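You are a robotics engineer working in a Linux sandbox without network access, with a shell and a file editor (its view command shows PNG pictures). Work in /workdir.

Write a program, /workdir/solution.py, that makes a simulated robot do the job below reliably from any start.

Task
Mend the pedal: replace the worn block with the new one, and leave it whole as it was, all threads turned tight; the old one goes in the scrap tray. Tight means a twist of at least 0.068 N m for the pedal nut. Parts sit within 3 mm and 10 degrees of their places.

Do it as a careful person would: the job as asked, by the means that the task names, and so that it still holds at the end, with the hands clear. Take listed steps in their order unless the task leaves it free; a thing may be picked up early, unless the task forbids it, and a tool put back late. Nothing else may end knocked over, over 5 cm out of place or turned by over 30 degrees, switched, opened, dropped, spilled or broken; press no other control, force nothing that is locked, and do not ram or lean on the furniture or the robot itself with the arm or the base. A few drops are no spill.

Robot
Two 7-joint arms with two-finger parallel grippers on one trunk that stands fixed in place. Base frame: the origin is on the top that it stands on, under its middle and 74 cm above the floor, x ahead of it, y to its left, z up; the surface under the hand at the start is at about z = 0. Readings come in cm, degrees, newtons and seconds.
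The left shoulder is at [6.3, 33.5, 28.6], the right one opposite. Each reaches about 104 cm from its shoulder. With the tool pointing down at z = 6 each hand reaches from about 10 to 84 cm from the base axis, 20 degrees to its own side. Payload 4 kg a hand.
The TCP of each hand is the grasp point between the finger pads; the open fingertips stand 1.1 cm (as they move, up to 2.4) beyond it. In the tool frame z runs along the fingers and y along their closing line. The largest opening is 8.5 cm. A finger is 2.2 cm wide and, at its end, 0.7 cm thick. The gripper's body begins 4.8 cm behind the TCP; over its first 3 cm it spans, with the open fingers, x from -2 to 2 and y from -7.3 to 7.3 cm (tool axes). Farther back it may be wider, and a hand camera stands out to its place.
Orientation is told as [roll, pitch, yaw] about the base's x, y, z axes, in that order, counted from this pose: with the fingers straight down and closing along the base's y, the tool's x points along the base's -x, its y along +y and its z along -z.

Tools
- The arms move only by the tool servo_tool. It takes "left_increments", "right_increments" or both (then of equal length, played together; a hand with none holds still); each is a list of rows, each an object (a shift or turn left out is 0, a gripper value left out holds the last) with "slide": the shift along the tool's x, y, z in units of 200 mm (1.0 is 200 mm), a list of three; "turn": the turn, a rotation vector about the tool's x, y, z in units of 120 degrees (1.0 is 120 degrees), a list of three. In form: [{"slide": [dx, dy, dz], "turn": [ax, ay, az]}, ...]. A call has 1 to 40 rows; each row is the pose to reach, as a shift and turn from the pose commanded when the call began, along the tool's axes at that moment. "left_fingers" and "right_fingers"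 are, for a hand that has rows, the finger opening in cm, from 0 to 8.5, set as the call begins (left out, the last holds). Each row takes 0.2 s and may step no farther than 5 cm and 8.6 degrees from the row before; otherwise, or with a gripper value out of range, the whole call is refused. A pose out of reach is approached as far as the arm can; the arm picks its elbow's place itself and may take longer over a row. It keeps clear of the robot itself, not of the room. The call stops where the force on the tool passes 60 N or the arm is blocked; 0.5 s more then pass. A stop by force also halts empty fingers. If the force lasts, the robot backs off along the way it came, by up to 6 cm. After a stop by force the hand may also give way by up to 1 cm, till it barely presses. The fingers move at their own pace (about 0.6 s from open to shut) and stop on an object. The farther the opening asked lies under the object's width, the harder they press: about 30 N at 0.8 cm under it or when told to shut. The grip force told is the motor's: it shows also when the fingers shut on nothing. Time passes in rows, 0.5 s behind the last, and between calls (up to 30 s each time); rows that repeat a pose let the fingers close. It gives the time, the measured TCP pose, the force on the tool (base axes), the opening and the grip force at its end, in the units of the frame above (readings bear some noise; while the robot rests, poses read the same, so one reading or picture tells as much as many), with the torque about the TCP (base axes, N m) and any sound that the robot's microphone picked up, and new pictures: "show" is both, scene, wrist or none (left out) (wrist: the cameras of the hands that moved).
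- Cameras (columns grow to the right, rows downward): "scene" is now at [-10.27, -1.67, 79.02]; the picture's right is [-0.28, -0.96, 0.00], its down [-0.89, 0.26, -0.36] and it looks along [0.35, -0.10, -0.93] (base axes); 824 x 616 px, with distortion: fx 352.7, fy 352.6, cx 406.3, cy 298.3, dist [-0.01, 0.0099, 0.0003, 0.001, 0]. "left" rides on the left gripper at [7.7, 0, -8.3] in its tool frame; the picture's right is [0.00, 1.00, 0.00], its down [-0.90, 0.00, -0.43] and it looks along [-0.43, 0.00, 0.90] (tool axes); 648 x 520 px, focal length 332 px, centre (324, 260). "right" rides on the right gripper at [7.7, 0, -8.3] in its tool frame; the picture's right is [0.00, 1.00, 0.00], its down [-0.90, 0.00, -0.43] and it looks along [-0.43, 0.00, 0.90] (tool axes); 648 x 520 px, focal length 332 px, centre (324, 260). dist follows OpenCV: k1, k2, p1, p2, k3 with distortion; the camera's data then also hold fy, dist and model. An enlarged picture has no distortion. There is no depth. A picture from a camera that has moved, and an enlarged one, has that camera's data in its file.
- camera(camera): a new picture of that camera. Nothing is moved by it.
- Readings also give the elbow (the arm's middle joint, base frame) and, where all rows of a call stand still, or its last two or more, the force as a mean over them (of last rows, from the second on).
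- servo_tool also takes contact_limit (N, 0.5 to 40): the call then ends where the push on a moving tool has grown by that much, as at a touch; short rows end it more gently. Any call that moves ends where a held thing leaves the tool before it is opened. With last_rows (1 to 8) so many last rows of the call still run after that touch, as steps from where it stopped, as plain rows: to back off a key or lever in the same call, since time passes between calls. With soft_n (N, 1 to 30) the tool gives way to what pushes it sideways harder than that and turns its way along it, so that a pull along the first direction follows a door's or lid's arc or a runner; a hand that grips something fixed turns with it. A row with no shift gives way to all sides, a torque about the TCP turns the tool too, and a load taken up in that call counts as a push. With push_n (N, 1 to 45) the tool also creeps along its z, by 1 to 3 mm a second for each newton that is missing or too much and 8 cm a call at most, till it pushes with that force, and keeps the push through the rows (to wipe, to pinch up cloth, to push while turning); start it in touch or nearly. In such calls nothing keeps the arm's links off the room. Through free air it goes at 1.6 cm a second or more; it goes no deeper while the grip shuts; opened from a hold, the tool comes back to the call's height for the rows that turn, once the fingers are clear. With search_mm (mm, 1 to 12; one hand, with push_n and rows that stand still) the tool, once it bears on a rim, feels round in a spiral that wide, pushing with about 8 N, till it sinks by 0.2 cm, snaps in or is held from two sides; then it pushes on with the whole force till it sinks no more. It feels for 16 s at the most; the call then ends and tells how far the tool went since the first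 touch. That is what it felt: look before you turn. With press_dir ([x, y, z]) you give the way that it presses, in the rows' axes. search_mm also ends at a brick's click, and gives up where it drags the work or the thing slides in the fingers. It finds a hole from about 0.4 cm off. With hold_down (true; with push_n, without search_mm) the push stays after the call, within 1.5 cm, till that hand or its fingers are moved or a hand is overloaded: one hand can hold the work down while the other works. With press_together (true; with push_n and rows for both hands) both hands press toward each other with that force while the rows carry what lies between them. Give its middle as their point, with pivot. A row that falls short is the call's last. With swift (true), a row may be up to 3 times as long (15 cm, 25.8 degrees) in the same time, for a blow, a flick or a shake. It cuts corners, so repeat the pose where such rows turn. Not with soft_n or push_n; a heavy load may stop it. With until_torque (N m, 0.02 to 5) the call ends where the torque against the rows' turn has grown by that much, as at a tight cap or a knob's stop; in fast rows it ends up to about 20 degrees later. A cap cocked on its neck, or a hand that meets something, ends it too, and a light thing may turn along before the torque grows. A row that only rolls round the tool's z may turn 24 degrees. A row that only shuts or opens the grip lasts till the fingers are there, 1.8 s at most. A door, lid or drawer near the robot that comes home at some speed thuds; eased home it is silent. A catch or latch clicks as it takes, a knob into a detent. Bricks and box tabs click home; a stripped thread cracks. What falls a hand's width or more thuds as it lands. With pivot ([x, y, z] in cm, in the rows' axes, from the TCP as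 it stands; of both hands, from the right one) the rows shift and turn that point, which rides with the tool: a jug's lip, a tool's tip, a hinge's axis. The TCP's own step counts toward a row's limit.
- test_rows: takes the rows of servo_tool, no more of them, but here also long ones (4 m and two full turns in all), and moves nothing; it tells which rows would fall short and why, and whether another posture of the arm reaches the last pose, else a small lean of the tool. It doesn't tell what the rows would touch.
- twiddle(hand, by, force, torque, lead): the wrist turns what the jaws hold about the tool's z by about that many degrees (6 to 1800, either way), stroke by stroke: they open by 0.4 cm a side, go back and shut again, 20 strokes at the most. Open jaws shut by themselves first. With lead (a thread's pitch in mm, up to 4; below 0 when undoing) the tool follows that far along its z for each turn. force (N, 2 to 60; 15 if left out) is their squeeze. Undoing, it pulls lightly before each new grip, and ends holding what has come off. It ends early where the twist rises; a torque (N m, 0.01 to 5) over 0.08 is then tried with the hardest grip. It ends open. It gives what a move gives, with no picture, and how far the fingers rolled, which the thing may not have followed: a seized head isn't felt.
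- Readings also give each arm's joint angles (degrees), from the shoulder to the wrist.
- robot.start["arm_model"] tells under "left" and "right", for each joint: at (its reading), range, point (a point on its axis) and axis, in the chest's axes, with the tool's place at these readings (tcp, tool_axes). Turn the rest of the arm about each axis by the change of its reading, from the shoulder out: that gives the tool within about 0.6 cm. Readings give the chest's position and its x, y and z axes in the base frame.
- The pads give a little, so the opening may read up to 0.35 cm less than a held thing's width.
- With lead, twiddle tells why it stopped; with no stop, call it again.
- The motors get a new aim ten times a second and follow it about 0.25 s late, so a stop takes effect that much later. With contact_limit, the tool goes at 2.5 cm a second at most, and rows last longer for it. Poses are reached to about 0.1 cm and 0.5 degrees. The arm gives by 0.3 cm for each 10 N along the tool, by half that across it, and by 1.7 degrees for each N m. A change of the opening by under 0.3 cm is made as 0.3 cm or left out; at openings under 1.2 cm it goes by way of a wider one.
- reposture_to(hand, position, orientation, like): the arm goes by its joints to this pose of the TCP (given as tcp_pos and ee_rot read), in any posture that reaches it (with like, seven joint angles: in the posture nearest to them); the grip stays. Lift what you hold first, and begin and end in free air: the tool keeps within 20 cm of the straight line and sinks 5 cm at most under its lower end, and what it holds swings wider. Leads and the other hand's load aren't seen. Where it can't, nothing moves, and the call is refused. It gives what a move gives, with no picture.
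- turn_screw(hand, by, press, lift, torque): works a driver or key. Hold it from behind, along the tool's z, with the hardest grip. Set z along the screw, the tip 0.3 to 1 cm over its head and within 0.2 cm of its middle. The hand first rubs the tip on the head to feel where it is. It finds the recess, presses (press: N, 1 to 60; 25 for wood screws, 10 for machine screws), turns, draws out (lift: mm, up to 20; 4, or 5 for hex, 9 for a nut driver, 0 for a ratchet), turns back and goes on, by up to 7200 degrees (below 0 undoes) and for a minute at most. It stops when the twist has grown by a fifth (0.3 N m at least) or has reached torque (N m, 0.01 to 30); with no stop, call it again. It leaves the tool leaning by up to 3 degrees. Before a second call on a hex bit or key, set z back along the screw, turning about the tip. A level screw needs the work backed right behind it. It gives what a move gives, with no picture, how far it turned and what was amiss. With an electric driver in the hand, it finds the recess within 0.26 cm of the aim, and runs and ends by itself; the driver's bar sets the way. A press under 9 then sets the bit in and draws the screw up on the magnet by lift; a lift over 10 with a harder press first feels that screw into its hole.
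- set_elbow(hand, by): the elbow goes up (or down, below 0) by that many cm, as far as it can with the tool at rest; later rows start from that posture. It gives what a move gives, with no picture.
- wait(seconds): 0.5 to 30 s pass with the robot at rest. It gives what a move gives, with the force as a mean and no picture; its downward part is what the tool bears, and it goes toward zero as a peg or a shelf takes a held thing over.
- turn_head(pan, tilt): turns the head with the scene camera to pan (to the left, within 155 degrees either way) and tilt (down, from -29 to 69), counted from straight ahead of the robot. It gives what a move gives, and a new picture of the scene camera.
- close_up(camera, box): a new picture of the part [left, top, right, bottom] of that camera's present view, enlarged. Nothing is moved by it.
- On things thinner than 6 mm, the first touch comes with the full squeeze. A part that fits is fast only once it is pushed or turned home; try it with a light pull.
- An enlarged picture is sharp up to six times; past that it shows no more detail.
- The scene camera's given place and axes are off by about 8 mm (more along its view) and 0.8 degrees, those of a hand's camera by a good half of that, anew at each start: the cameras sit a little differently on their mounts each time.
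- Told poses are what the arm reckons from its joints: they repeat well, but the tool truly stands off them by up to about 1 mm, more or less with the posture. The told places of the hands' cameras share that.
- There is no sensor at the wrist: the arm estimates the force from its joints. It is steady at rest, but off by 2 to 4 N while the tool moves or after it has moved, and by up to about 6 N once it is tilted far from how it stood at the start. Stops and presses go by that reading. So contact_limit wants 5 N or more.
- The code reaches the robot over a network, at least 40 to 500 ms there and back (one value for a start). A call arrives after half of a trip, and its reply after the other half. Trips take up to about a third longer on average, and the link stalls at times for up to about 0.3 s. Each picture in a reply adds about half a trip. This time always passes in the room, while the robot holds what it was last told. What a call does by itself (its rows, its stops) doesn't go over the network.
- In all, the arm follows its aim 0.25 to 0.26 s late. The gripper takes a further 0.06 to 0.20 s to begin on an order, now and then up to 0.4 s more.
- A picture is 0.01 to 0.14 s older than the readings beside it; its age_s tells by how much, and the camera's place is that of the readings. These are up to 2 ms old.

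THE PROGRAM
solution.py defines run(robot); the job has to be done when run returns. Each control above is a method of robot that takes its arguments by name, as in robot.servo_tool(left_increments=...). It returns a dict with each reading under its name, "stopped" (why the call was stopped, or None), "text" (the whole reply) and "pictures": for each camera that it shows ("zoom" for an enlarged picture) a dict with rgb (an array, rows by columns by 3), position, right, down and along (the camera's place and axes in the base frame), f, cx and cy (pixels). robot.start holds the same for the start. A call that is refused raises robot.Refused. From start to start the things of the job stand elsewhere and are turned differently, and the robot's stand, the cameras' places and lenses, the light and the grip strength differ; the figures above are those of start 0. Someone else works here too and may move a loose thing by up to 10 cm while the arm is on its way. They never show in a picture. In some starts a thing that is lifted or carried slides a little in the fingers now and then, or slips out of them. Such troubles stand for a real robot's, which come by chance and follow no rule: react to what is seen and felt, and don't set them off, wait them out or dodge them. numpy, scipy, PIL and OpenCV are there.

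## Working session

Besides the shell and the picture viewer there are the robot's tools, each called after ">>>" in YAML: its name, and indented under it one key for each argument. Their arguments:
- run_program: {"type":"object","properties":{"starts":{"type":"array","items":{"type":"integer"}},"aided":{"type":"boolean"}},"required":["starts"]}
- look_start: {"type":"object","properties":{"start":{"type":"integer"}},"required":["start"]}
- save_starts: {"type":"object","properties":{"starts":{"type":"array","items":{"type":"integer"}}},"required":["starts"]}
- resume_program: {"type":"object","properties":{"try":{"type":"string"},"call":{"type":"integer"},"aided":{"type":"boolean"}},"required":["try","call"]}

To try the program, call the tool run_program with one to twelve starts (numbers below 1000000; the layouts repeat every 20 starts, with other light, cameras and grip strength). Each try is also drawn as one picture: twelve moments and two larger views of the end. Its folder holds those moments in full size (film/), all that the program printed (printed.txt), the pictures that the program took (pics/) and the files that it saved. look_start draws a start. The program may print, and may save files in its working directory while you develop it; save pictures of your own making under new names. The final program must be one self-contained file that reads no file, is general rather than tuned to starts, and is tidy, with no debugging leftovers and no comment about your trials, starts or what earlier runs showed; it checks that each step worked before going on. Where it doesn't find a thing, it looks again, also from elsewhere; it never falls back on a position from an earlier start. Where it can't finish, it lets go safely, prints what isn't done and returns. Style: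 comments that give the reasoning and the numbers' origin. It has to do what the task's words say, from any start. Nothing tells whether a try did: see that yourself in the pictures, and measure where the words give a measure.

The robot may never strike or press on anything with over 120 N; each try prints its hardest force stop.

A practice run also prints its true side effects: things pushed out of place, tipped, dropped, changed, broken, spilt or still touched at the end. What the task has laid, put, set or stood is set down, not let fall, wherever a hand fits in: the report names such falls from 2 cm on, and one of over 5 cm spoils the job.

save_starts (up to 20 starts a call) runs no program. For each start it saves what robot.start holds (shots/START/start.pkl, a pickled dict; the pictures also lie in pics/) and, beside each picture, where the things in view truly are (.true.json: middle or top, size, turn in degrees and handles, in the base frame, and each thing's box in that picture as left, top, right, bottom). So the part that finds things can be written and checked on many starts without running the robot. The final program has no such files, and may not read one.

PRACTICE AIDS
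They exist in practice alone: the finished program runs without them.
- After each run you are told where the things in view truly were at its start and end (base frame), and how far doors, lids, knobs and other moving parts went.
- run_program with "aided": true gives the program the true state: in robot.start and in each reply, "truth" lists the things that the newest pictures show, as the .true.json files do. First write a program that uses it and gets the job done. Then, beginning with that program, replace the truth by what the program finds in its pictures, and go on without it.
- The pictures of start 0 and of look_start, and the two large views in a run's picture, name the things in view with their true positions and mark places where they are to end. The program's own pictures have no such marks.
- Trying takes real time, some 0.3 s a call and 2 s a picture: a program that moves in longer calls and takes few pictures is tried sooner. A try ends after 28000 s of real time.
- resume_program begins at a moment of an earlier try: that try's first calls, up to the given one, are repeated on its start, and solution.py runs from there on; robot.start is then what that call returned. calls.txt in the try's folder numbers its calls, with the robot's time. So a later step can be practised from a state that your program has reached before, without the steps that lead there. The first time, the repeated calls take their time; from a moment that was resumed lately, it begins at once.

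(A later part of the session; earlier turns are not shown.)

```bash
cd /workdir; cat src/b_vision.py
```

```text
# ----------------------------------------------------------------------------------------- vision

def ramp(x, none, full):
    return np.clip((x - none) / (full - none), 0, 1).astype(np.float32)


def sample(image, pixels, outside=None):
    pixels = pixels.astype(np.float32)
    border = cv2.BORDER_REPLICATE if outside is None else cv2.BORDER_CONSTANT
    return cv2.remap(image, pixels[..., 0], pixels[..., 1], cv2.INTER_LINEAR,
                     borderMode=border, borderValue=outside or 0)


class View:
    """A picture with its camera, its colour classes and the pixels that are hidden in it."""

    WOOD = np.array([0.24, 0.35])       # log(R/G) and log(G/B) of the board in neutral light

    def __init__(self, picture, mount=np.zeros(6), cast=np.zeros(2)):
        self.rgb = picture['rgb'].astype(np.float32)
        self.told = pose(picture['position'],
                         np.column_stack([picture[axis] for axis in ('right', 'down', 'along')]))
        self.f, self.centre = picture['f'], np.array([picture['cx'], picture['cy']]) - 0.5
        self.remount(mount)
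        self.hidden = np.zeros(self.rgb.shape[:2], np.float32)
        self.paint(cast)

    def remount(self, mount):
        self.camera = nudged(self.told, mount, self.told[:3, :3])

    def paint(self, cast):
        """Ratios of the channels hardly change with shade or exposure; the 8 calms dark pixels."""
        self.log = np.log(cv2.GaussianBlur(self.rgb, (0, 0), 0.8) + 8)
        rg = self.log[..., 0] - self.log[..., 1] - cast[0]
        gb = self.log[..., 1] - self.log[..., 2] - cast[1]
        self.light = self.log.mean(2)
        warm = ramp(rg + gb, 0.1, 0.35)
        level = np.median(self.light[warm > 0.5]) if warm.mean() > 0.05 else np.median(self.light)
        green = ramp(rg, 0, -0.25) * ramp(gb, 0, 0.2)
        self.colours = {
            'wood': warm * ramp(rg, 0.55, 0.4) * ramp(gb, 0.8, 0.6),
            'green': green,
            'blue': ramp(rg + gb, 0.35, -0.1) * (1 - green),
            'red': ramp(rg - 0.5 * np.maximum(gb, 0), 0.2, 0.5),
            'brass': ramp(gb, 0.45, 0.75) * ramp(rg, -0.2, 0) * ramp(rg, 0.75, 0.55),
            'steel': ramp(abs(rg) + abs(gb), 0.4, 0.2) * ramp(self.light - level, -0.5, -0.1),
            'rubber': ramp(abs(rg) + abs(gb), 0.42, 0.2) * ramp(self.light - level, -0.1, -0.5)}

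    def project(self, points):
        q = (points - self.camera[:3, 3]) @ self.camera[:3, :3]
        return q[..., :2] / np.maximum(q[..., 2:], 0.5) * self.f + self.centre

    def at_height(self, pixel, z):
        ray = self.camera[:3, :3] @ np.append((pixel - self.centre) / self.f, 1)
        return self.camera[:3, 3] + ray * (z - self.camera[2, 3]) / ray[2]

    def pixels_per_cm(self, point):
        return self.f / ((point - self.camera[:3, 3]) @ self.camera[:3, 2])

    def cover(self, bodies):
        mask = np.zeros(self.rgb.shape[:2], np.uint8)
        for body in bodies:
            cv2.fillConvexPoly(mask, cv2.convexHull(self.project(body).round().astype(np.int32)), 1)
        return cv2.dilate(mask, np.ones((7, 7), np.uint8)).astype(np.float32)

    def contrast(self, colour, inner, outer):
        """How much two sets of pixels look like the inside and the outside of a part (up to 1)."""
        if colour:
            return sample(self.colours[colour], inner) - sample(self.colours[colour], outer)
        step = sample(self.log, inner) - sample(self.log, outer)
        return np.minimum(2 * np.linalg.norm(step, axis=-1), 1)

    def rim(self, outline, T):
        """Evenly spread points of an outline, in the part's frame, with their outward normals."""
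        pixels = self.project(put(T, outline.points))
        a = cv2.convexHull(pixels.astype(np.float32), returnPoints=False).ravel()
        b = np.roll(a, -1)
        sides = pixels[b] - pixels[a]
        lengths = np.linalg.norm(sides, axis=1) + 1e-9
        ends = np.cumsum(lengths)
        along = (np.arange(outline.samples) + 0.5) * ends[-1] / outline.samples
        k = np.searchsorted(ends, along)
        share = ((ends[k] - along) / lengths[k])[:, None]
        points = outline.points[a[k]] * share + outline.points[b[k]] * (1 - share)
        normals = sides[k, ::-1] * (1, -1) / lengths[k, None]
        keep = np.ones(len(k), bool)
        if outline.behind:
            mask = self.cover([put(T, body) for body in outline.behind])
            keep = sample(mask, self.project(put(T, points))[None])[0] < 0.5
        return points[keep], normals[keep]

    def edges(self, kind, T, reach):
        """For each visible rim point: the nearby edge in the picture, and whether there is one."""
        found = []
        for outline in kind.outlines:
            points, normals = self.rim(outline, T)
            if not len(points):
                continue
            pixels = self.project(put(T, points))
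            steps = np.arange(-reach, reach + 0.5)
            line = pixels[:, None] + steps[:, None] * normals[:, None]
            strength = np.mean([self.contrast(outline.colour, line - d * normals[:, None],
                                              line + d * normals[:, None]) for d in (1, 2, 3, 4)], 0)
            best = np.argmax(strength - 0.15 * abs(steps) / reach, 1)
            # The colour class picks the edge; the steepest change of the raw picture places it.
            fine = steps[best, None] + np.arange(-3, 3.1, 0.5)
            line = pixels[:, None] + fine[..., None] * normals[:, None]
            tangent = normals[:, None, ::-1] * (1, -1)
            profile = sum(sample(self.rgb, line + d * tangent) for d in (-1.5, -0.5, 0.5, 1.5))
            slope = ((profile[:, 2:] - profile[:, :-2]) ** 2).sum(2)
            weight = np.maximum(slope - 0.4 * slope.max(1, keepdims=True), 0) + 1e-6
            offset = (weight * fine[:, 1:-1]).sum(1) / weight.sum(1)
            seen = sample(self.hidden, pixels[None], outside=1)[0] < 0.5
            strong = strength[np.arange(len(best)), best] > 0.25
            found.append(np.column_stack([points, normals, (pixels * normals).sum(1) + offset,
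                                          strong])[seen])
        return np.vstack(found) if found else np.zeros((0, 7))

    def misses(self, edges, T):
        """Distances in pixels from the rim points to their edges."""
        return (self.project(put(T, edges[:, :3])) * edges[:, 3:5]).sum(1) - edges[:, 5]


def sweep(view, kind, poses, span, axes=np.eye(3)):
    """The pose, among these and their shifts within ±span, whose outline shows most contrast."""
    span, scale = np.array(span, float), view.pixels_per_cm(poses[0][:3, 3])
    step = max(span.max() / 10, 2.5 / scale)
    while True:
        shifts = box(*[np.arange(-(s // step), s // step + 1) * step for s in span]) @ axes.T
        gap = max(2.0, 0.8 * step * scale)
        results = []
        for T in poses:
            total, count = np.zeros(len(shifts)), np.zeros(len(shifts))
            for outline in kind.outlines:
                points, normals = view.rim(outline, T)
                if len(points):
                    pixels = view.project(put(T, points) + shifts[:, None])
                    seen = 1 - sample(view.hidden, pixels, outside=1)
                    contrast = view.contrast(outline.colour, pixels - gap * normals, pixels + gap * normals)
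                    total += (contrast * seen).sum(1)
                    count += seen.sum(1)
            scores = total / (count + 30)       # a few lucky points must not beat a whole rim
            results.append((scores.max(), pose(shifts[scores.argmax()]) @ T))
        results.sort(key=lambda result: -result[0])
        if step * scale < 4:
            return results[0][1]
        poses = [T for _, T in results[:4]]
        span, step = np.minimum(span, 1.5 * step), step / 3


def solve(misses, count, tolerance):
    """Robust least squares; the unknowns are in units of their prior spread."""
    x = np.zeros(count)
    for _ in range(5):
        r = misses(x)
        J = np.column_stack([(misses(x + e) - r) / 1e-3 for e in 1e-3 * np.eye(count)])
        # Neighbouring edge points err alike, so each counts as good to 2 pixels only.
        w = 1 / (1 + (r / tolerance) ** 2) / 2 ** 2
        x -= np.linalg.solve(J.T @ (w[:, None] * J) + np.eye(count), J.T @ (w * r) + x)
    return x


# quality: the share of the visible rim that lies on edges; seen: the visible share of the rim.
Fit = namedtuple('Fit', 'pose quality seen')


def fit(views, kind, start, spread, axes=np.eye(3), prior=None):
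    """Moves a part till its outlines lie on the edges; spread limits its six ways to move."""
    spread, T = np.array(spread, float), start
    prior = start if prior is None else prior
    for reach in (8, 4, 3):
        edges = [view.edges(kind, T, reach) for view in views]
        strong = [e[e[:, 6] > 0] for e in edges]
        base = T if reach == 8 else prior

        def misses(x):
            moved = nudged(base, x * spread, axes)
            return np.concatenate([view.misses(e, moved) for view, e in zip(views, strong)])

        T = nudged(base, solve(misses, 6, reach / 3) * spread, axes)
    hits = sum(((abs(view.misses(e, T)) < max(1.2, 0.03 * view.pixels_per_cm(T[:3, 3])))).sum()
               for view, e in zip(views, strong))
    visible = sum(len(e) for e in edges)
    result = Fit(T, hits / max(visible, 20), visible / len(views) / sum(o.samples for o in kind.outlines))
    DEV.fit(views, kind, result)  #dev
    return result


def blobs(view, colour, radius, most):
    """The pixels where a colour gathers over about that radius, the strongest first."""
    heat = cv2.GaussianBlur(view.colours[colour] * (1 - view.hidden), (0, 0), 0.6 * radius)
    size = 2 * int(2 * radius) + 1
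    rows, columns = np.nonzero((heat >= cv2.dilate(heat, np.ones((size, size)))) & (heat > 0.25))
    found = []
    for k in np.argsort(-heat[rows, columns]):
        pixel = np.array([columns[k], rows[k]], float)
        if len(found) < most and all(np.linalg.norm(pixel - other) > 2 * radius for other in found):
            found.append(pixel)
    return found
```

```bash
cd /workdir; cat src/c_hand.py
```

```text
# --------------------------------------------------------------------------------------- the hand

DOWN = np.diag([-1.0, 1.0, -1.0])
SHOULDER = np.array([6.3, -33.5, 28.6])
WRIST = 31.0            # from the TCP back to where the wrist's axes meet (arm_model)
UPPER_ARM, FOREARM = 42.1, 31.4
TOUCH = 5               # N; the least that the force estimate of a moving arm can tell


def tool_pose(state):
    """A state is x, y, z, yaw and a tilt about the closing line, which always stays level."""
    return pose(state[:3], turn('z', state[3]) @ DOWN @ turn('y', state[4]))


def middle_yaw(place):
    """The yaw that puts the last joint in the middle of its range, while the elbow is up."""
    return heading(place[:2] - SHOULDER[:2]) - 180


def tool_state(T, about):
    yaw = nearest(heading(T[:3, 1]) - 90, about, 360)
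    return np.array([*T[:3, 3], yaw, np.degrees(np.arctan2(T[2, 0], -T[2, 2]))])


def in_reach(state):
    """The elbow's range lets the wrist be 24.3 to 73.5 from the shoulder; some is kept in hand."""
    wrist = put(tool_pose(state), (0, 0, -WRIST))
    return 27 < np.linalg.norm(wrist - SHOULDER) < 73 and abs(state[3] - middle_yaw(wrist)) < 155


def tip(opening):
    """How far the fingertips stand beyond the TCP: they swing on links 5.7 long."""
    return np.sqrt(5.715 ** 2 - (opening / 2 - 0.5) ** 2) - 3.29


def finger_boxes(opening):
    """Pads, links and palm, as ranges along the tool's axes."""
    half, end = opening / 2, tip(opening)
    boxes = [((-2, 2), (-7.4, 7.4), (-7, -4.6))]
    for side in (-1, 1):
        boxes.append(((-1.1, 1.1), sorted((side * half, side * (half + 1.4))), (end - 4, end)))
        boxes.append(((-2, 2), sorted((side * half, side * (half + 3.1))), (-6, end - 3.7)))
    return boxes


# The camera with its counterweight, the gripper's body and the wrist.
HOUSING_BOXES = [((-5.6, 9.8), (-1.8, 1.8), (-13, -7.8)), ((-3.8, 3.8), (-3.8, 3.8), (-13, -8)),
                 ((-5, 8), (-5, 5), (-31, -13))]


def clearance(state, opening, points):
    """The least distance from these points to the hand, on its way in along its own axis."""
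    local = put(np.linalg.inv(tool_pose(state)), points)
    gaps = []
    for ranges in finger_boxes(opening) + HOUSING_BOXES:
        low, high = np.array(ranges, float).T
        low[2] = -50
        gaps.append(np.linalg.norm(np.maximum(np.maximum(low - local, local - high), 0), axis=1).min())
    return min(gaps)


class Hand:
    """One arm: its latest readings and the ways to move it."""

    def __init__(self, robot, side):
        self.robot, self.side = robot, side
        self.read(robot.start)

    def read(self, reply):
        self.reply, side = reply, self.side
        self.place = np.array(reply[side + '_tcp_pos'], float)
        self.pose = pose(self.place, turn('xyz', reply[side + '_ee_rot']) @ DOWN)
        # Yaw is counted through whole turns; the last joint tells which turn it is in.
        self.state = tool_state(self.pose, middle_yaw(self.place) + reply[side + '_joint angles'][6])
        self.yaw, self.tilt = self.state[3:]
        self.width = reply[side + '_gripper_width']
        self.force = np.array(reply.get(side + '_mean force', reply[side + '_wrist_force']), float)
        self.twist = reply[side + '_ft_torque'][2]
        DEV.reply(reply)  #dev

    def play(self, rows, fingers=None, **options):
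        """Plays (shift, turn) rows in the tool's axes; tells whether the call was stopped."""
        options[self.side + '_increments'] = [
            {'slide': [float(v) / 20 for v in shift], 'turn': [float(v) / 120 for v in spin]}
            for shift, spin in rows]
        if fingers is not None:
            options[self.side + '_fingers'] = float(fingers)
        self.read(self.robot.servo_tool(**options))
        stop = self.reply['stopped'] or ''
        if stop and 'as much as was asked' not in stop: print('   STOP', stop)  #dev
        if 'heard' in self.reply['text']: print('   HEARD', [l for l in self.reply['text'].split('\n') if 'heard' in l])  #dev
        if 'left the tool' in stop:
            raise Dropped('a part slipped out of the fingers')
        return bool(stop)

    def follow(self, states, pace=4.0, fingers=None, **options):
        """Goes through these states in straight lines, by pace cm a row; tells if it was stopped."""
        path = [self.state]
        for state in states:
            change = state - path[-1]
            count = max(np.linalg.norm(change[:3]) / pace, np.linalg.norm(change[3:]) / 7.5, 1)
            path += list(np.linspace(path[-1], state, int(np.ceil(count)) + 1)[1:])
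        # The arm takes up a new aim only once it is 0.1 cm off, and solves big steps roughly:
        # a last row of about 0.4 cm brings it home best.
        last = path[-1] - path[-2]
        size = max(np.linalg.norm(last[:3]) / 0.4, np.linalg.norm(last[3:]) / 2)
        if size > 2:
            path.insert(-1, path[-1] - last / size)
        for first in range(1, len(path), 40):
            steps = [np.linalg.inv(self.pose) @ tool_pose(state) for state in path[first:first + 40]]
            rows = [(T[:3, 3], Rotation.from_matrix(T[:3, :3]).as_rotvec(degrees=True)) for T in steps]
            if self.play(rows, fingers, **options):
                return True
        return False

    def move(self, *states, **options):
        """Like follow, but the hand has to get there."""
        stopped = self.follow(states, **options)
        miss = self.state - states[-1]
        if stopped or np.linalg.norm(miss[:3]) > 0.6 or np.linalg.norm(miss[3:]) > 3:
            DEV.say('SHORT of %s' % np.round(states[-1], 1)); print([l for l in self.reply['text'].split('\n') if not l.startswith(('left_', 'right_', 'chest', 'head', 'clock'))])  #dev
            raise Failed('the arm did not get where it was sent')

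    def rise(self, by, **options):
        self.move(self.state + (0, 0, by, 0, 0), **options)

    def feel(self, state, pace=0.12, limit=TOUCH):
        """Goes toward a state till something is felt; tells whether it was.

        The stop comes 0.25 s late: at 0.12 cm a row that adds 0.15 cm, or 5 N."""
        return self.follow([state], pace, contact_limit=limit)

    def grip(self, opening):
        self.play([((0, 0, 0), (0, 0, 0))] * 2, opening)

    def roll(self, by, rise=0.0, fingers=None, pace=15, **options):
        """Turns about the fingers' axis (counter-clockwise from above) from the commanded pose.

        That pose, unlike the measured one, isn't bent by what the fingers hold, so the axis
        stays put from stroke to stroke.  The fingers move first, in two rows that stand still."""
        shares = list(np.linspace(0, 1, int(np.ceil(abs(by) / pace)) + 1)[1:])
        shares = [0, 0] * (fingers is not None) + shares[:-1] + [1 - min(0.5, 2 / abs(by)), 1]
        return self.play([((0, 0, -rise * s), (0, 0, -by * s)) for s in shares], fingers, **options)

    def rest(self):
        self.read(self.robot.wait(seconds=0.5))

    def raise_elbow(self):
        """Rolling the tool lets the elbow wander; high up it is clear of everything."""
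        line = put(self.pose, (0, 0, -WRIST)) - SHOULDER
        length = np.linalg.norm(line)
        along = (length ** 2 + UPPER_ARM ** 2 - FOREARM ** 2) / (2 * length)
        out = np.sqrt(max(UPPER_ARM ** 2 - along ** 2, 0))
        top = SHOULDER[2] + (along * line[2] + out * np.linalg.norm(line[:2])) / length
        lack = top - self.reply[self.side + '_elbow'][2]
        if lack > 5:
            self.read(self.robot.set_elbow(hand=self.side, by=float(lack)))
            DEV.say('elbow raised by %.1f' % lack)  #dev
```

```bash
cd /workdir; cat src/d_job.py
```

```text
# ---------------------------------------------------------------------------------------- the job

KINDS = {'cap': CAP, 'first nut': NUT, 'second nut': NUT, 'end plate': PLATE,
         'worn block': BLOCK, 'new block': BLOCK, 'tray': TRAY}
GOOD_FIT = 0.55         # true fits have most of their rim on edges, false ones under half
NUT_OPENING = 1.7       # clears the nut's corners (1.15), while the fingers clear the axle
STROKE = 180            # a multiple of 60, so that the next grip meets flats again


def skyline(points):
    """Points every 0.5 cm round a body's footprint, at the height of its top."""
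    ring = cv2.convexHull(points[:, :2].astype(np.float32))[:, 0]
    rim = np.vstack([np.linspace(a, b, int(np.linalg.norm(b - a) / 0.5) + 2)
                     for a, b in zip(ring, np.roll(ring, -1, 0))])
    return np.column_stack([rim, np.full(len(rim), points[:, 2].max())])


def turned(T, angles, axis=(0, 0, 1)):
    return [nudged(T, np.concatenate([np.zeros(3), angle * np.array(axis)])) for angle in angles]


def all_yaws(kind, T):
    return turned(T, np.arange(0, kind.period, 30 if kind is CAP else 10))


class Job:

    def __init__(self, robot):
        self.robot = robot
        self.hand = Hand(robot, 'right')
        first = View(robot.start['pictures']['right'])
        self.lens = first                                   # for aiming enlarged pictures
        self.lens_on_tool = np.linalg.inv(self.hand.pose) @ first.told
        self.mount, self.cast = np.zeros(6), np.zeros(2)    # the camera's errors of pose and colour
        self.pedal = None
        self.lying = {}                                     # name -> pose, of all loose things
        self.held, self.in_hand = None, None                # a name, and its pose in the tool's frame
        self.worn_side = 0
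        DEV.job = self  #dev

    # ------------------------------------------------------------------------------------ looking

    def look(self, points=None, hide=()):
        """A picture from the hand, enlarged to show these points; fingers and load are masked."""
        hand = self.hand
        if points is None:
            picture = self.robot.camera(camera='right')['pictures']['right']
        else:
            self.lens.told = hand.pose @ self.lens_on_tool
            self.lens.remount(self.mount)
            size = np.array(self.lens.rgb.shape[1::-1])
            pixels = np.clip(self.lens.project(points), 0, size)
            low, high = pixels.min(0) - 10, pixels.max(0) + 10
            half = size / 2 / np.clip((size / (high - low)).min(), 1, 6)
            middle = np.clip((low + high) / 2, half, size - half)
            corners = [int(round(v)) for v in (*(middle - half), *(middle + half))]
            picture = DEV.got(self.robot.close_up(camera='right', box=corners))['pictures']['zoom']  #dev
            picture = self.robot.close_up(camera='right', box=corners)['pictures']['zoom']  #final
        view = View(picture, self.mount, self.cast)
        fingers = [put(hand.pose, box(*ranges)) for ranges in finger_boxes(hand.width)]
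        view.hidden = view.cover(fingers + list(hide))
        DEV.keep(picture)  #dev
        return view

    def pedal_bodies(self):
        return [put(self.pedal, BASE_BODY), put(self.pedal, FRAME_BODY)]

    def load(self):
        return [put(self.hand.pose @ self.in_hand, KINDS[self.held].body)] if self.held else []

    def spot_pedal(self):
        """Finds the pedal to 2 cm with the head: a red cap over a blue base that stands on wood."""
        picture = self.robot.start['pictures']['scene']
        for pan, tilt in ((0, 68), (30, 55), (-30, 55), (0, 40), (None, None)):
            view, fits = View(picture), []
            radius = 1.3 * view.f / (view.camera[2, 3] - PEDAL_TOP)
            for pixel in blobs(view, 'red', radius, 12):
                x, y, _ = view.at_height(pixel, BOARD_TOP + PEDAL_TOP - 0.5)
                if 5 < x < 70 and abs(y) < 60:
                    poses = turned(pose((x, y, BOARD_TOP)), range(-90, 90, 15))
                    start = sweep(view, CAPPED_PEDAL, poses, (1, 1, 0))
                    fits.append(fit([view], CAPPED_PEDAL, start, (1, 1, 1, 1, 1, 10)))
            best = max(fits, key=lambda result: result.quality, default=None)
            if best and best.quality > 0.62:
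                self.pedal = pose((*best.pose[:2, 3], BOARD_TOP), turn('z', heading(best.pose[:3, 0])))
                return
            if pan is not None:
                picture = self.robot.turn_head(pan=pan, tilt=tilt)['pictures']['scene']
        raise Failed('no pedal is to be seen')

    def park_left_hand(self):
        """Up and out to the left, so high that its upper arm leans away from the board."""
        left = Hand(self.robot, 'left')
        high = left.state + (0, 0, max(44 - left.place[2], 0), 0, 0)
        left.follow([high, np.array([30, max(self.pedal[1, 3] + 42, 40), 48, *left.state[3:]])])
        self.hand.read(left.reply)

    def overview(self, offset=(0, 0)):
        """A whole picture from 40 cm over the board, the camera right above the pedal."""
        x, y = self.pedal[:2, 3] + offset
        state = np.array([x + 6, y, 33, 0, 0])
        while not in_reach(state) and state[1] > 0:
            state[1] -= 2
        self.travel(state, fingers=None if self.held else 8.5)
        return self.look(hide=self.load())

    def calibrate(self):
        """Finds how the camera really sits on the hand, from four sides of the pedal."""
        view = self.overview()
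        rough = fit([view], CAPPED_PEDAL, sweep(view, CAPPED_PEDAL, turned(self.pedal, (-8, -4, 0, 4, 8)),
                                                (4, 4, 0)), (1, 1, 0.5, 0.5, 0.5, 5))
        if rough.quality < GOOD_FIT:
            raise Failed('the pedal is not where the head saw it')
        around = put(rough.pose, box((-6.5, -5.5, 5.5, 6.5), np.arange(-6, 7), [0]))
        wood = sample(view.log, view.project(around)[None])[0]
        self.cast = np.median(wood[:, :2] - wood[:, 1:], 0) - View.WOOD
        place, yaw = rough.pose[:3, 3], heading(rough.pose[:3, 0])
        whole = CAPPED_PEDAL._replace(outlines=CAPPED_PEDAL.outlines + [SEATED_PLATE])
        views, edges = [], []
        for side, ahead, z in ((0, 0, 21), (-90, 4, 24), (-180, 0, 21), (-270, 0, 22), (-90, 0, 20)):
            towards = turn('z', yaw + side)[:2, 0]
            self.travel(np.array([*(place[:2] + ahead * towards), z, yaw + side, 0]))
            view = self.look(put(rough.pose, PEDAL.body * (1.3, 1.2, 1)))
            T = sweep(view, CAPPED_PEDAL, [rough.pose], (2, 2, 0))
            T = sweep(view, CAPPED_PEDAL, turned(T, (-2, 0, 2)), (0.6, 0.6, 1.2))
            T = fit([view], CAPPED_PEDAL, T, (1, 1, 1, 1, 1, 2)).pose
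            result = fit([view], whole, T, (1, 1, 1, 1, 1, 2))
            if result.quality > GOOD_FIT:
                found = view.edges(whole, result.pose, 3)
                views.append(view)
                edges.append(found[found[:, 6] > 0])
        if len(views) < 3:
            raise Failed('the pedal could not be made out from enough sides')
        # The pedal stands level at its nominal height; the camera is off by some mm and half a degree.
        start = pose((*place[:2], BOARD_TOP), turn('z', yaw))
        spread = np.array([2, 2, 0, 0, 0, 3, 0.6, 0.6, 0.6, 0.6, 0.6, 0.6])

        def misses(x):
            for each in views:
                each.remount((x * spread)[6:])
            T = nudged(start, (x * spread)[:6])
            return np.concatenate([each.misses(e, T) for each, e in zip(views, edges)])

        x = solve(misses, 12, 20)
        x += solve(lambda more: misses(x + more), 12, 1)
        print('   cal', np.round(x * spread, 2), 'median miss', np.median(abs(misses(x))).round(2), 'cast', self.cast.round(2))  #dev
        if np.median(abs(misses(x))) > 1.5:
            raise Failed('the pictures of the pedal do not agree')
        self.pedal, self.mount = nudged(start, (x * spread)[:6]), (x * spread)[6:]
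        self.tell_worn_block(views)

    def tell_worn_block(self, views):
        """The worn block has faded to grey-brown; the sound one is black."""
        paler = 0
        for view in views:
            across = put(np.linalg.inv(self.pedal), view.camera[:3, 3])[0]
            if abs(across) > 5:
                for side in (-1, 1):
                    face = box([1.2 * np.sign(across)], side * ROD_Y + np.linspace(-0.9, 0.9, 7),
                               BLOCK_SEAT + np.linspace(1, 6, 11))
                    paler += side * np.median(sample(view.light, view.project(put(self.pedal, face))[None]))
        print('   paler', paler)  #dev
        if abs(paler) < 0.1:
            raise Failed('the worn block cannot be told from the sound one')
        self.worn_side = np.sign(paler)

    def touch_pedal(self):
        """A camera that sits higher looks like a pedal that stands lower; a touch tells which."""
        x, y, z = put(self.pedal, (0, 0, PEDAL_TOP + tip(0)))
        self.hand.move(np.array([x, y, z + 1.2, self.hand.yaw, 0]), fingers=0)
        self.touch(np.array([x, y, z - 1.2, self.hand.yaw, 0]), z + 0.2)
        error = self.hand.place[2] - z
        DEV.say('touched cap, error %.2f' % error)  #dev
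        self.pedal[2, 3] += error
        self.mount[:3] += self.lens_on_tool[:3, :3].T @ (0, 0, -error)
        self.hand.rise(2.5)

    def see_pedal(self):
        """Looks where the pedal's base is now; tells whether it stood where it was thought to."""
        before = self.pedal[:3, 3].copy()
        for span in (0.6, 3):
            view = self.look(put(self.pedal, BASE_BODY * (1 + span / 4, 1 + span / 5, 1)), self.load())
            start = sweep(view, PEDAL, turned(self.pedal, span * np.arange(-4, 5)), (span, span, 0))
            result = fit([view], PEDAL, start, (1, 1, 0, 0, 0, 5))
            if result.quality > GOOD_FIT and result.seen > 0.2:
                break
        else:
            view = self.overview()
            start = sweep(view, PEDAL, turned(self.pedal, range(-40, 41, 8)), (12, 12, 0))
            result = fit([view], PEDAL, start, (1, 1, 0, 0, 0, 5))
            if result.quality < GOOD_FIT:
                raise Failed('the pedal is out of sight')
        self.pedal = result.pose
        print('      pedal truth', DEV.tr('body'))  #dev
        return np.linalg.norm(self.pedal[:3, 3] - before) < 1

    def see_held(self):
        """Measures where the part sits in the fingers."""
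        kind, tool = KINDS[self.held], self.hand.pose
        expected = tool @ self.in_hand
        view = self.look(put(expected, kind.body * 1.3 - (0, 0, 0.15 * kind.height)))
        poses = turned(expected, range(-8, 9, 2) if kind is PLATE else (-20, -10, 0, 10, 20, 30) if kind is NUT else [0])
        start = sweep(view, kind, poses, (0.8, 0, 0), tool[:3, :3])
        spin = 10 if kind in (PLATE, NUT) else 0.5
        result = fit([view], kind, start, (0.5, 0.05, 0.05, 0.5, 0.5 if kind in (CAP, NUT) else 2, spin), tool[:3, :3])
        free = fit([view], kind, result.pose, (0.5, 0.05, 0.5, 0.5, 8, spin), tool[:3, :3])  #dev
        for tag, T in (('before', expected), ('fit', result.pose), ('free', free.pose)): print('      in hand', tag, DEV.rel(tool, T))  #dev
        print('      truth', DEV.tr(self.held.split()[-1]))  #dev
        if result.quality > 0.4:
            self.in_hand = np.linalg.inv(tool) @ result.pose

    def others(self, name):
        """What may hide a thing or be taken for it."""
        return self.pedal_bodies() + self.load() + [
            put(T, KINDS[other].body) for other, T in self.lying.items() if other not in (name, 'tray')]

    def see(self, name):
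        """Looks closely where a thing was; tells whether it is there."""
        kind, T = KINDS[name], self.lying[name]
        around = np.vstack([put(T, kind.body) + shift for shift in box((-1.5, 1.5), (-1.5, 1.5), [0])])
        view = self.look(around, self.others(name))
        result = fit([view], kind, sweep(view, kind, all_yaws(kind, T), (1.5, 1.5, 0)),
                     (1, 1, 0.05, 0, 0, 10))
        print('      truth', DEV.tr(name.split()[-1]))  #dev
        if result.quality > GOOD_FIT and result.seen > 0.3:
            self.lying[name] = result.pose
            return True
        return False

    def pick_out(self, view, name):
        """Searches a whole picture for a thing; tells whether it was found."""
        kind, level, fits = KINDS[name], self.pedal[2, 3], []
        masked = view.hidden
        view.hidden = np.maximum(masked, view.cover(self.others(name)))
        radius = kind.width / 2 * view.f / (view.camera[2, 3] - level)
        for pixel in blobs(view, kind.colour, radius, 25):
            x, y, _ = view.at_height(pixel, level + kind.height / 2)
            if -13 < x - self.pedal[0, 3] < 12 and abs(y - self.pedal[1, 3]) < 36 and len(fits) < 6:
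                span = max(1, kind.height / 3, kind.width / 2)
                start = sweep(view, kind, all_yaws(kind, pose((x, y, level))), (span, span, 0))
                fits.append(fit([view], kind, start, (1, 1, 0.05, 0, 0, 10)))
        view.hidden = masked
        best = max((result for result in fits if result.seen > 0.4),
                   key=lambda result: result.quality, default=None)
        if best and best.quality > GOOD_FIT:
            self.lying[name] = best.pose
            return True
        return False

    def search(self, name):
        """Looks for a thing from above, and from other places if need be."""
        self.lying.pop(name, None)
        for offset in ((0, 0), (0, 14), (0, -14), (8, 0), (-6, 8), (-6, -8)):
            if self.pick_out(self.overview(offset), name):
                return
        raise Failed(f'the {name} is not to be found')

    # ------------------------------------------------------------------------------------- moving

    def obstacles(self, but=None):
        bodies = self.pedal_bodies() + [put(T, KINDS[name].body) for name, T in self.lying.items() if name != but]
        # The leaflet stands behind the board, which ends 10 cm past the pedal, and leans back by 20 degrees.
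        x, y, z = self.pedal[:3, 3]
        leaflet = [(x + 10 + 0.36 * h, y + side, z + h) for h in range(27) for side in range(-36, 37)]
        return np.vstack([skyline(body) for body in bodies] + [leaflet])

    def cruise_height(self):
        """The TCP's height at which the fingers and their load pass 2 cm over the pedal."""
        hang = max([tip(0)] + [self.hand.place[2] - body[:, 2].min() for body in self.load()])
        return self.pedal[2, 3] + PEDAL_TOP + 2 + hang

    def travel(self, goal, fingers=None):
        """Up, across and down.  Far out, where the arm cannot reach that high, it flies lower."""
        hand = self.hand
        across = np.linspace(hand.state, goal, int(np.linalg.norm(goal[:2] - hand.place[:2]) / 8) + 2)
        for state in across:
            floor = min(state[2], self.cruise_height() - 5)
< truncated lines 279-347 >
....colour: 0.4, BLOCK.colour: kind.height - 2}.get(kind.colour, 0)
        height = lift + tip(kind.width)
        for _ in range(5):
            if name not in self.lying:
                self.search(name)
            room, state = self.best_grasp(name, self.lying[name], height, opening)
            if room < 0.3:
                raise Failed(f'there is no room to grasp the {name}')
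            # Someone may move it meanwhile, so look on arriving and again just over it.
            over = kind.height - lift + 1.5
            for above in (over + 7, over):
                goal = state + (0, 0, above, 0, 0)
                while not in_reach(goal):
                    goal[2] -= 0.5
                self.travel(goal, fingers=opening) if above > over else hand.move(goal)
                if not self.see(name):
                    self.lying.pop(name)
                    break
                T = self.lying[name]
                state[:2], state[3] = T[:2, 3], nearest(heading(T[:3, 0]), state[3], kind.period)
            else:
                hand.move(state + (0, 0, over - 0.8, 0, 0))
                if kind is BLOCK:
                    blocked = hand.feel(state, pace=0.5)
                else:
                    ground = state - (0, 0, height - tip(opening), 0, 0)
                    blocked = (hand.feel(ground + (0, 0, 0.5, 0, 0), pace=0.5)
                               or not self.touch(ground - (0, 0, 0.6, 0, 0), ground[2] + 0.1))
                    T[2, 3] = hand.place[2] - tip(opening)
                    DEV.say('touched ground at %.2f' % T[2, 3])  #dev
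                    if lift:
                        state[2] = T[2, 3] + height
                        hand.move(state)
                if not blocked and self.close_on(name, T):
                    hand.rise(2.5, pace=1)
                    self.see_held()
                    return
                hand.grip(opening)
                hand.rise(3, pace=1)
        raise Failed(f'the {name} could not be picked up')

    def bare_spots(self, view):
        """Places near the pedal with the distance from each to the nearest thing, mark or edge."""
        cell = 0.25
        xs, ys = np.arange(-12, 10, cell), np.arange(-36, 36, cell)
        grid = (box(xs, ys, [0]) + self.pedal[:3, 3]).reshape(len(xs), len(ys), 3)
        pixels = view.project(grid)
        light = sample(view.light, pixels)
        marks = abs(light - cv2.medianBlur(light, 5)) > 0.1
        marks |= cv2.morphologyEx(light, cv2.MORPH_GRADIENT, np.ones((3, 3))) > 0.3
        marks |= sample(view.colours['wood'], pixels) < 0.2
        marks |= sample(np.maximum(view.hidden, view.cover(self.others(None))), pixels, outside=1) > 0.5
        room = cv2.distanceTransform(np.pad(~marks, 1).astype(np.uint8), cv2.DIST_L2, 5)[1:-1, 1:-1] * cell
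        DEV.bare(view, pixels, marks)  #dev
        return grid[::4, ::4].reshape(-1, 3), room[::4, ::4].ravel()

    def choose_spot(self, name):
        """A bare place to put a part, near the pedal but well away from the tall new block."""
        kind = KINDS[name]
        view = self.overview()
        for thing in ('tray', 'new block'):
            if not self.pick_out(view, thing) and thing not in self.lying:
                self.search(thing)
        places, bare = self.bare_spots(view)
        need = 5.2 if kind is PLATE else kind.width / 2 + 2.4
        to_block = np.linalg.norm(places - self.lying['new block'][:3, 3], axis=1)
        cost = (np.linalg.norm(places - self.pedal[:3, 3], axis=1) + 2 * np.maximum(12 - to_block, 0)
                + 20 * np.maximum(need - bare, 0))
        for k in np.argsort(cost):
            if bare[k] > need - 1.5:
                for yaw in ((-90, 0) if kind is PLATE else (-90,)):
                    room, state = self.best_grasp(name, pose(places[k], turn('z', yaw)), tip(kind.width), kind.width + 1.6)
                    if room > 2 and self.reachable(state):
                        print('   spot for', name, np.round(state, 1), 'room %.1f bare %.1f' % (room, bare[k]))  #dev
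                        return places[k], state[3]
        raise Failed(f'there is no place to put the {name}')

    def reachable(self, state):
        """Asks the robot, which also knows where its own body is in the way."""
        rows = []
        for each in (state + (0, 0, 15, 0, 0), state):
            T = np.linalg.inv(self.hand.pose) @ tool_pose(each)
            spin = Rotation.from_matrix(T[:3, :3]).as_rotvec(degrees=True)
            spin = np.array([0, 0, self.hand.yaw - each[3]])
            rows.append({'slide': list(T[:3, 3] / 20), 'turn': list(spin / 120)})
        text = self.robot.test_rows(right_increments=rows)['text']
        if 'every row is in reach' not in text: print('   unreachable', np.round(state, 1), text)  #dev
        return 'every row is in reach' in text

    def set_down(self, place, yaw):
        """Stands the held part at a place by feel, lets go, and looks how it stands."""
        name, hand = self.held, self.hand
        state = self.state_for(place, yaw)
        state[2] = max(state[2], place[2] + tip(hand.width))
        self.travel(state + (0, 0, 2.5, 0, 0))
        if not hand.feel(state + (0, 0, 0.6, 0, 0), pace=0.5):
            if not self.touch(state - (0, 0, 1.6, 0, 0), state[2] + 0.1):
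                raise Failed(f'no ground was felt under the {name}')
        DEV.say('set down ' + name)  #dev
        ground = hand.place[2] - tip(hand.width)
        T = self.release()
        T[2, 3] = min(T[2, 3], ground)
        self.lying[name] = T
        hand.rise(4, pace=1)
        self.see(name)

    # ---------------------------------------------------------------------------- on the pedal

    def on_pedal(self, y, z):
        return put(self.pedal, (0, y, z))

    def work_yaw(self):
        """The jaws close across the pedal, where there is room for the fingers."""
        return nearest(heading(self.pedal[:3, 0]) - 90, middle_yaw(self.pedal[:3, 3]), 180)

    def hover(self, y, opening):
        """Brings the empty hand over a place on the pedal, and looks."""
        for _ in range(3):
            self.travel(np.array([*self.on_pedal(y, PEDAL_TOP + 2 + tip(0)), self.work_yaw(), 0]), opening)
            if self.see_pedal():
                return
        raise Failed('the pedal does not stay put')

    def take_off(self, name, y, foot, fingertips):
        """Pulls a part straight up off the pedal; foot and fingertips are heights on the pedal."""
        kind, hand = KINDS[name], self.hand
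        for _ in range(3):
            self.hover(y, kind.width + 1.2)
            state = np.array([*self.on_pedal(y, fingertips + tip(kind.width)), self.work_yaw(), 0])
            hand.move(np.array([*state[:2], hand.place[2] - 1, *state[3:]]))
            if not hand.feel(state, pace=0.5, limit=8) and self.close_on(name, pose(self.on_pedal(y, foot))):
                hand.rise(ROD_TOP - foot + 1.5, pace=0.25 if kind is not BLOCK else 0.6)
                DEV.say('lifted ' + name, name.split()[-1], 'body')  #dev
                self.see_held()
                return
            hand.grip(kind.width + 1.2)
        raise Failed(f'the {name} could not be taken off')

    def stroke_start(self, y, foot, yaw):
        """The state for gripping the nut at y whose foot is that high: tips just over its foot."""
        return np.array([*self.on_pedal(y, foot + 0.08 + tip(1)), yaw, 0])

    def roll_back(self, by, state):
        """Lets go of a nut, rolls back, and mends the hand's place if it has crept."""
        hand = self.hand
        hand.roll(by, state[2] - hand.place[2] if abs(state[2] - hand.place[2]) > 0.1 else 0, NUT_OPENING)
        DEV.say('   back, off %s' % np.round(hand.state - state, 2))  #dev
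        if np.linalg.norm(hand.place - state[:3]) > 0.12 or abs(hand.yaw - state[3]) > 3:
            hand.move(state + (0, 0, 0.4, 0, 0))
            hand.move(state)
            DEV.say('   mended, off %s' % np.round(hand.state - state, 2))  #dev

    def nut_is_free(self):
        """A lift of 0.2 cm pulls with 7 N at a nut that holds; the pedal would tip at 10 N."""
        hand = self.hand
        z, force = hand.place[2], hand.force[2]
        hand.play([((0, 0, -0.2), (0, 0, 0))] * 3)
        print('      pull dz %.2f dF %.1f' % (hand.place[2] - z, hand.force[2] - force))  #dev
        if hand.place[2] - z > 0.1 and not hand.feel(hand.state + (0, 0, 0.6, 0, 0)):
            return True
        hand.play([((0, 0, 0.2), (0, 0, 0))])
        return False

    def unscrew(self, name, y):
        hand = self.hand
        self.hover(y, NUT_OPENING)
        # Any yaw will do: the jaws slide round till they meet the flats.
        yaw = nearest(heading(self.pedal[:3, 0]), middle_yaw(hand.place) - STROKE / 2, 60)
        state = self.stroke_start(y, PLATE_TOP, yaw)
        hand.move(np.array([*state[:2], hand.place[2], yaw, 0]))
        hand.move(state + (0, 0, 1.5, 0, 0))
        if hand.feel(state, pace=0.4, limit=8):
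            raise Failed(f'the fingers do not get round the {name}')
        lead = PITCH * STROKE / 360
        for stroke in range(1, 21):
            hand.roll(STROKE, lead, fingers=0)
            DEV.say('   undo %d' % stroke, 'nut')  #dev
            if not 0.85 < hand.width < 1.25:
                raise Failed(f'the {name} is not between the fingers')
            state[2] += lead
            # The rod stands 0.7 over the plate; the first four turns cannot free the nut.
            if stroke * lead > 0.4:
                foot = pose(self.on_pedal(y, PLATE_TOP + stroke * lead), turn('z', hand.yaw))
                in_hand = np.linalg.inv(hand.pose) @ foot
                if self.nut_is_free():
                    self.held, self.in_hand = name, in_hand
                    hand.rise(1.5, pace=0.5)
                    self.see_held()
                    return
            self.roll_back(-STROKE, state)
        raise Failed(f'the {name} does not come off')

    def offer(self, y, yaw, depth):
        """Lowers the held part over the rod or axle at y till it is that deep on it, or bears."""
        hand = self.hand
        for _ in range(3):
            self.travel(self.state_for(self.on_pedal(y, ROD_TOP + 1.5), yaw()))
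            if self.see_pedal():
                break
        self.see_held()
        # The rods' chamfers take up 0.13 cm; if the part lands on an end, try beside that.
        for shift in ((0, 0), (0.14, 0), (-0.14, 0), (0, 0.14), (0, -0.14), (0.28, 0), (-0.28, 0)):
            aim = self.state_for(self.on_pedal(y, ROD_TOP), yaw())
            aim[:3] += hand.pose[:3, :2] @ shift
            hand.move(aim + (0, 0, 1.0, 0, 0))
            hand.move(aim + (0, 0, 0.4, 0, 0))
            self.touch(aim - (0, 0, depth + 0.3, 0, 0), aim[2] - depth)
            DEV.say('offered %s: sunk %.2f, off %s' % (self.held, aim[2] - hand.place[2], np.round(hand.state - aim, 2)), self.held.split()[-1], 'body')  #dev
            if aim[2] - hand.place[2] > depth / 2:
                return aim
            hand.rise(0.5)
        raise Failed(f'the {self.held} does not go on')

    def slide_on(self, y, seat, press=0):
        """Puts the held part on its seat, a height on the pedal, and lets go."""
        hand, name = self.hand, self.held
        aim = self.offer(y, self.work_yaw, min(ROD_TOP - seat - 0.1, 1.0))
        home = aim - (0, 0, ROD_TOP - seat, 0, 0)
        if hand.place[2] - home[2] > 1:
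            hand.feel(home + (0, 0, 0.4, 0, 0), pace=0.4, limit=8)
        if press:
            hand.feel(home - (0, 0, 1.2, 0, 0), limit=press)
        elif hand.place[2] - home[2] > 0.1:
            self.touch(home - (0, 0, 0.5, 0, 0), home[2] + 0.1)
        DEV.say('seated %s: over home %.2f' % (name, hand.place[2] - home[2]), name.split()[-1], 'body')  #dev
        if hand.place[2] - home[2] > 0.25:
            raise Failed(f'the {name} does not go home')
        self.release()
        hand.rise(3, pace=1)

    def screw_on(self, y):
        hand, name = self.hand, self.held
        first = 270
        for _ in range(4):
            aim = self.offer(y, lambda: middle_yaw(self.pedal[:3, 3]) + first / 2, 0.18)
            hand.roll(-first, push_n=4)
            DEV.say('   started', 'nut')  #dev
            if not self.nut_is_free():
                break
        else:
            raise Failed(f'the {name} does not catch its thread')
        self.held = None
        lead = PITCH * STROKE / 360
        foot = ROD_TOP - 0.18 - PITCH * first / 360
        yaw = nearest(hand.yaw, middle_yaw(hand.place) + STROKE / 2, 60)
        for stroke in range(1, 21):
            state = self.stroke_start(y, max(foot, PLATE_TOP), yaw)
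            self.roll_back(yaw - hand.yaw, state)
            hand.roll(20 - STROKE, -lead * (foot > PLATE_TOP + lead), fingers=0)
            DEV.say('   tighten %d' % stroke, 'nut', 'body')  #dev
            foot -= PITCH * (STROKE - 20) / 360
            if hand.width > 1.04 and foot < PLATE_TOP + 0.1:
                break
            yaw = nearest(hand.yaw, middle_yaw(hand.place) + STROKE / 2, 60)
        for _ in range(3):  #dev
            hand.grip(NUT_OPENING); hand.roll(60); hand.grip(0); w = hand.width  #dev
            for k in range(6):  #dev
                hand.roll(-10); hand.rest(); print('      w0 %.2f k %d w %.2f twist %.3f' % (w, k, hand.width, hand.twist))  #dev
            t = hand.twist; hand.grip(NUT_OPENING); hand.rest(); DEV.say('   released twist %.3f' % hand.twist, 'nut')  #dev
        hand.grip(NUT_OPENING)
        hand.rise(3, pace=1)

    # --------------------------------------------------------------------------------- in order

    def do(self):
        self.spot_pedal()
        self.park_left_hand()
        self.calibrate()
        self.touch_pedal()
        worn = self.worn_side * ROD_Y
        nuts = {'first nut': worn, 'second nut': -worn}
        spot = self.choose_spot('cap')
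        self.take_off('cap', 0, PLATE_TOP, PLATE_TOP + 0.4)
        self.set_down(*spot)
        for name, y in nuts.items():
            spot = self.choose_spot(name)
            self.unscrew(name, y)
            self.set_down(*spot)
        spot = self.choose_spot('end plate')
        self.take_off('end plate', 0, PLATE_SEAT, PLATE_SEAT - 0.3)
        self.set_down(*spot)
        self.search('tray')
        self.take_off('worn block', worn, BLOCK_SEAT, PLATE_SEAT - 2)
        self.set_down(self.lying['tray'][:3, 3] + (0, 0, 0.4), self.work_yaw())
        self.pick_up('new block')
        self.slide_on(worn, BLOCK_SEAT)
        self.pick_up('end plate')
        self.slide_on(0, PLATE_SEAT)
        for name, y in nuts.items():
            self.pick_up(name)
            self.screw_on(y)
        self.pick_up('cap')
        self.slide_on(0, PLATE_TOP, press=18)
        self.overview()


def run(robot):
    job = Job(robot)
    try:
        job.do()
        print('The pedal is mended.')
    except Failed as failure:
        print(f'Not done: {failure}.')
        DEV.fail()  #dev
```

```bash
cd /workdir; cat devlib.py build.py t1.py mont.py
```

```text
import numpy as np, cv2, pickle
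class _Dev:
    def __init__(s): s.n=0; s.job=None; s.save=True; s.truth={}; s.quiet=False
    def name(s,kind):
        for k,v in s.g.items():
            if v is kind: return k
        return 'kind'
    def overlay(s,view,kind,T):
        put=s.g['put']
        im=view.rgb.astype(np.uint8).copy()
        im[view.hidden>0.5]=(im[view.hidden>0.5]*0.75+[0,0,50]).astype(np.uint8)
        for o in kind.outlines:
            cv2.polylines(im,[cv2.convexHull((view.project(put(T,o.points))*16).astype(np.int32))],True,(0,255,0),1,cv2.LINE_AA,4)
        e=view.edges(kind,T,3);e=e[e[:,6]>0]
        px=view.project(put(T,e[:,:3]))-view.misses(e,T)[:,None]*e[:,3:5]
        for g in px: cv2.circle(im,tuple((g*16).astype(int)),18,(255,0,255),-1,cv2.LINE_AA,4)
        return im
    def fit(s,views,kind,r):
        if s.quiet: return
        s.n+=1;T=r.pose
        tilt=np.degrees(np.arccos(np.clip(T[2,2],-1,1)))
        print('      fit#%d %s q %.2f seen %.2f at %s yaw %.1f tilt %.1f'%(s.n,s.name(kind),r.quality,r.seen,np.round(T[:3,3],2),np.degrees(np.arctan2(T[1,0],T[0,0])),tilt))
        if s.save:
            cv2.imwrite('f%03d_%s.jpg'%(s.n,s.name(kind)),s.overlay(views[-1],kind,T)[...,::-1],[1,80])
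    def reply(s,rep):
        for t in rep.get('truth') or []:
            if t['name'] in('ped scrap',):continue
            s.truth.setdefault(t['name'],{})
        s.last=rep.get('truth') or getattr(s,'last',[])
    def tr(s,*names):
        return ' | '.join('%s %s y%d t%d'%(t['name'],t['centre'],t['yaw'],t['tilt']) for t in getattr(s,'last',[]) if 'centre' in t and any(n in t['name'] for n in names))
    def say(s,tag,*names):
        h=s.job.hand;r=h.reply
        print('[%6.1f] %s: p %s yaw %.1f tilt %.1f w %.2f F %s el %s  %s'%(r['clock'],tag,np.round(h.place,2),h.yaw,h.tilt,h.width,np.round(h.force,1),r['right_elbow'],s.tr(*names)))
DEV=_Dev();DEV.g=globals()
def _got(s,rep): s.reply(rep); return rep
def _keep(s,pic):
    s.k=getattr(s,'k',0)+1;j=s.job
    pickle.dump(dict(pic={k:v for k,v in pic.items() if k!='rgb'},jpg=cv2.imencode('.png',pic['rgb'])[1],tool=j.hand.pose,w=j.hand.width,mount=j.mount.copy(),cast=j.cast,pedal=j.pedal.copy(),held=j.held,in_hand=j.in_hand,lying=dict(j.lying),truth=getattr(s,'last',[]),fit=s.n+1),open('k%03d_f%03d.pkl'%(s.k,s.n+1),'wb'))
def _rel(s,tool,T):
    L=np.linalg.inv(tool)@T;R=L[:3,:3]@np.diag([-1,1,-1.])
    return '%s rot %s'%(np.round(L[:3,3],2),np.round(Rotation.from_matrix(R).as_euler('ZYX',degrees=True)[::-1],1))
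def _bare(s,view,pixels,marks):
    im=s.g['sample'](view.rgb,pixels).astype(np.uint8);im2=im.copy();im2[marks]=im2[marks]//2+np.uint8([100,0,100])
    s.b=getattr(s,'b',0)+1;cv2.imwrite('bare%d.png'%s.b,cv2.resize(np.vstack([im,im2])[...,::-1],None,fx=2,fy=2))
def _fail(s):
    import traceback;print(traceback.format_exc()[-900:])
    s.reply(s.job.robot.camera(camera='scene'));print(s.tr(''))
_Dev.got=_got;_Dev.keep=_keep;_Dev.rel=_rel;_Dev.bare=_bare;_Dev.fail=_fail
import sys,glob
final=len(sys.argv)>1 and sys.argv[1]=='final'
src=''.join(open(f).read() for f in sorted(glob.glob('src/*.py')))
out=[]
for l in src.split('\n'):
    if l.endswith('#dev'):
        if not final: out.append(l)
    elif l.endswith('#final'):
        if final: out.append(l[:-6].rstrip())
    else: out.append(l)
s='\n'.join(out)
if not final: s+='\n'+open('devlib.py').read()
if len(sys.argv)>2: s+='\n'+open(sys.argv[2]).read()
compile(s,'solution.py','exec')
open('solution.py','w').write(s)
print('built',len(out),'lines')
import pickle,sys
exec(open('src/a_geometry.py').read()+open('src/b_vision.py').read()+open('devlib.py').read())
DEV.save=False;DEV.quiet=True
np.set_printoptions(precision=2,suppress=True)
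import json,time
for s in range(20):
    d=pickle.load(open(f'shots/{s}/start.pkl','rb'))
    t={x['name']:x for x in json.load(open(f'shots/{s}/pics/000_scene.true.json'))['things']}
    v=View(d['pictures']['scene']);out=[];t0=time.time()
    for px in blobs(v,'red',1.3*v.f/75,12):
        p=v.at_height(px,BOARD_TOP+PEDAL_TOP-.5)
        if not(5<p[0]<70 and abs(p[1])<60):continue
        T=sweep(v,CAPPED_PEDAL,[pose((p[0],p[1],BOARD_TOP),turn('z',a)) for a in range(-90,90,15)],(1,1,0))
        r=fit([v],CAPPED_PEDAL,T,(1,1,1,1,1,10));out.append((round(r.quality,2),r.pose[:3,3]-t['pedal body']['centre']+[0,0,6.6],round(heading(r.pose[:3,0]))))
    out.sort(key=lambda o:-o[0]);print(s,out[:3],round(time.time()-t0,1))
import sys
from PIL import Image, ImageDraw
def mont(files,out='v/m.png',cols=3,w=520):
    ims=[]
    for f in files:
        im=Image.open(f).convert('RGB'); im=im.resize((w,int(im.height*w/im.width)),Image.LANCZOS)
        ImageDraw.Draw(im).text((3,3),'/'.join(f.split('/')[-3:]).replace('pics/',''),fill=(255,255,0)); ims.append(im)
    h=max(i.height for i in ims); rows=-(-len(ims)//cols)
    W=Image.new('RGB',(w*min(cols,len(ims)),h*rows))
    for i,im in enumerate(ims): W.paste(im,((i%cols)*w,(i//cols)*h))
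    W.save(out)
if __name__=='__main__':
    mont(sys.argv[3:],cols=int(sys.argv[1]),w=int(sys.argv[2]))
```

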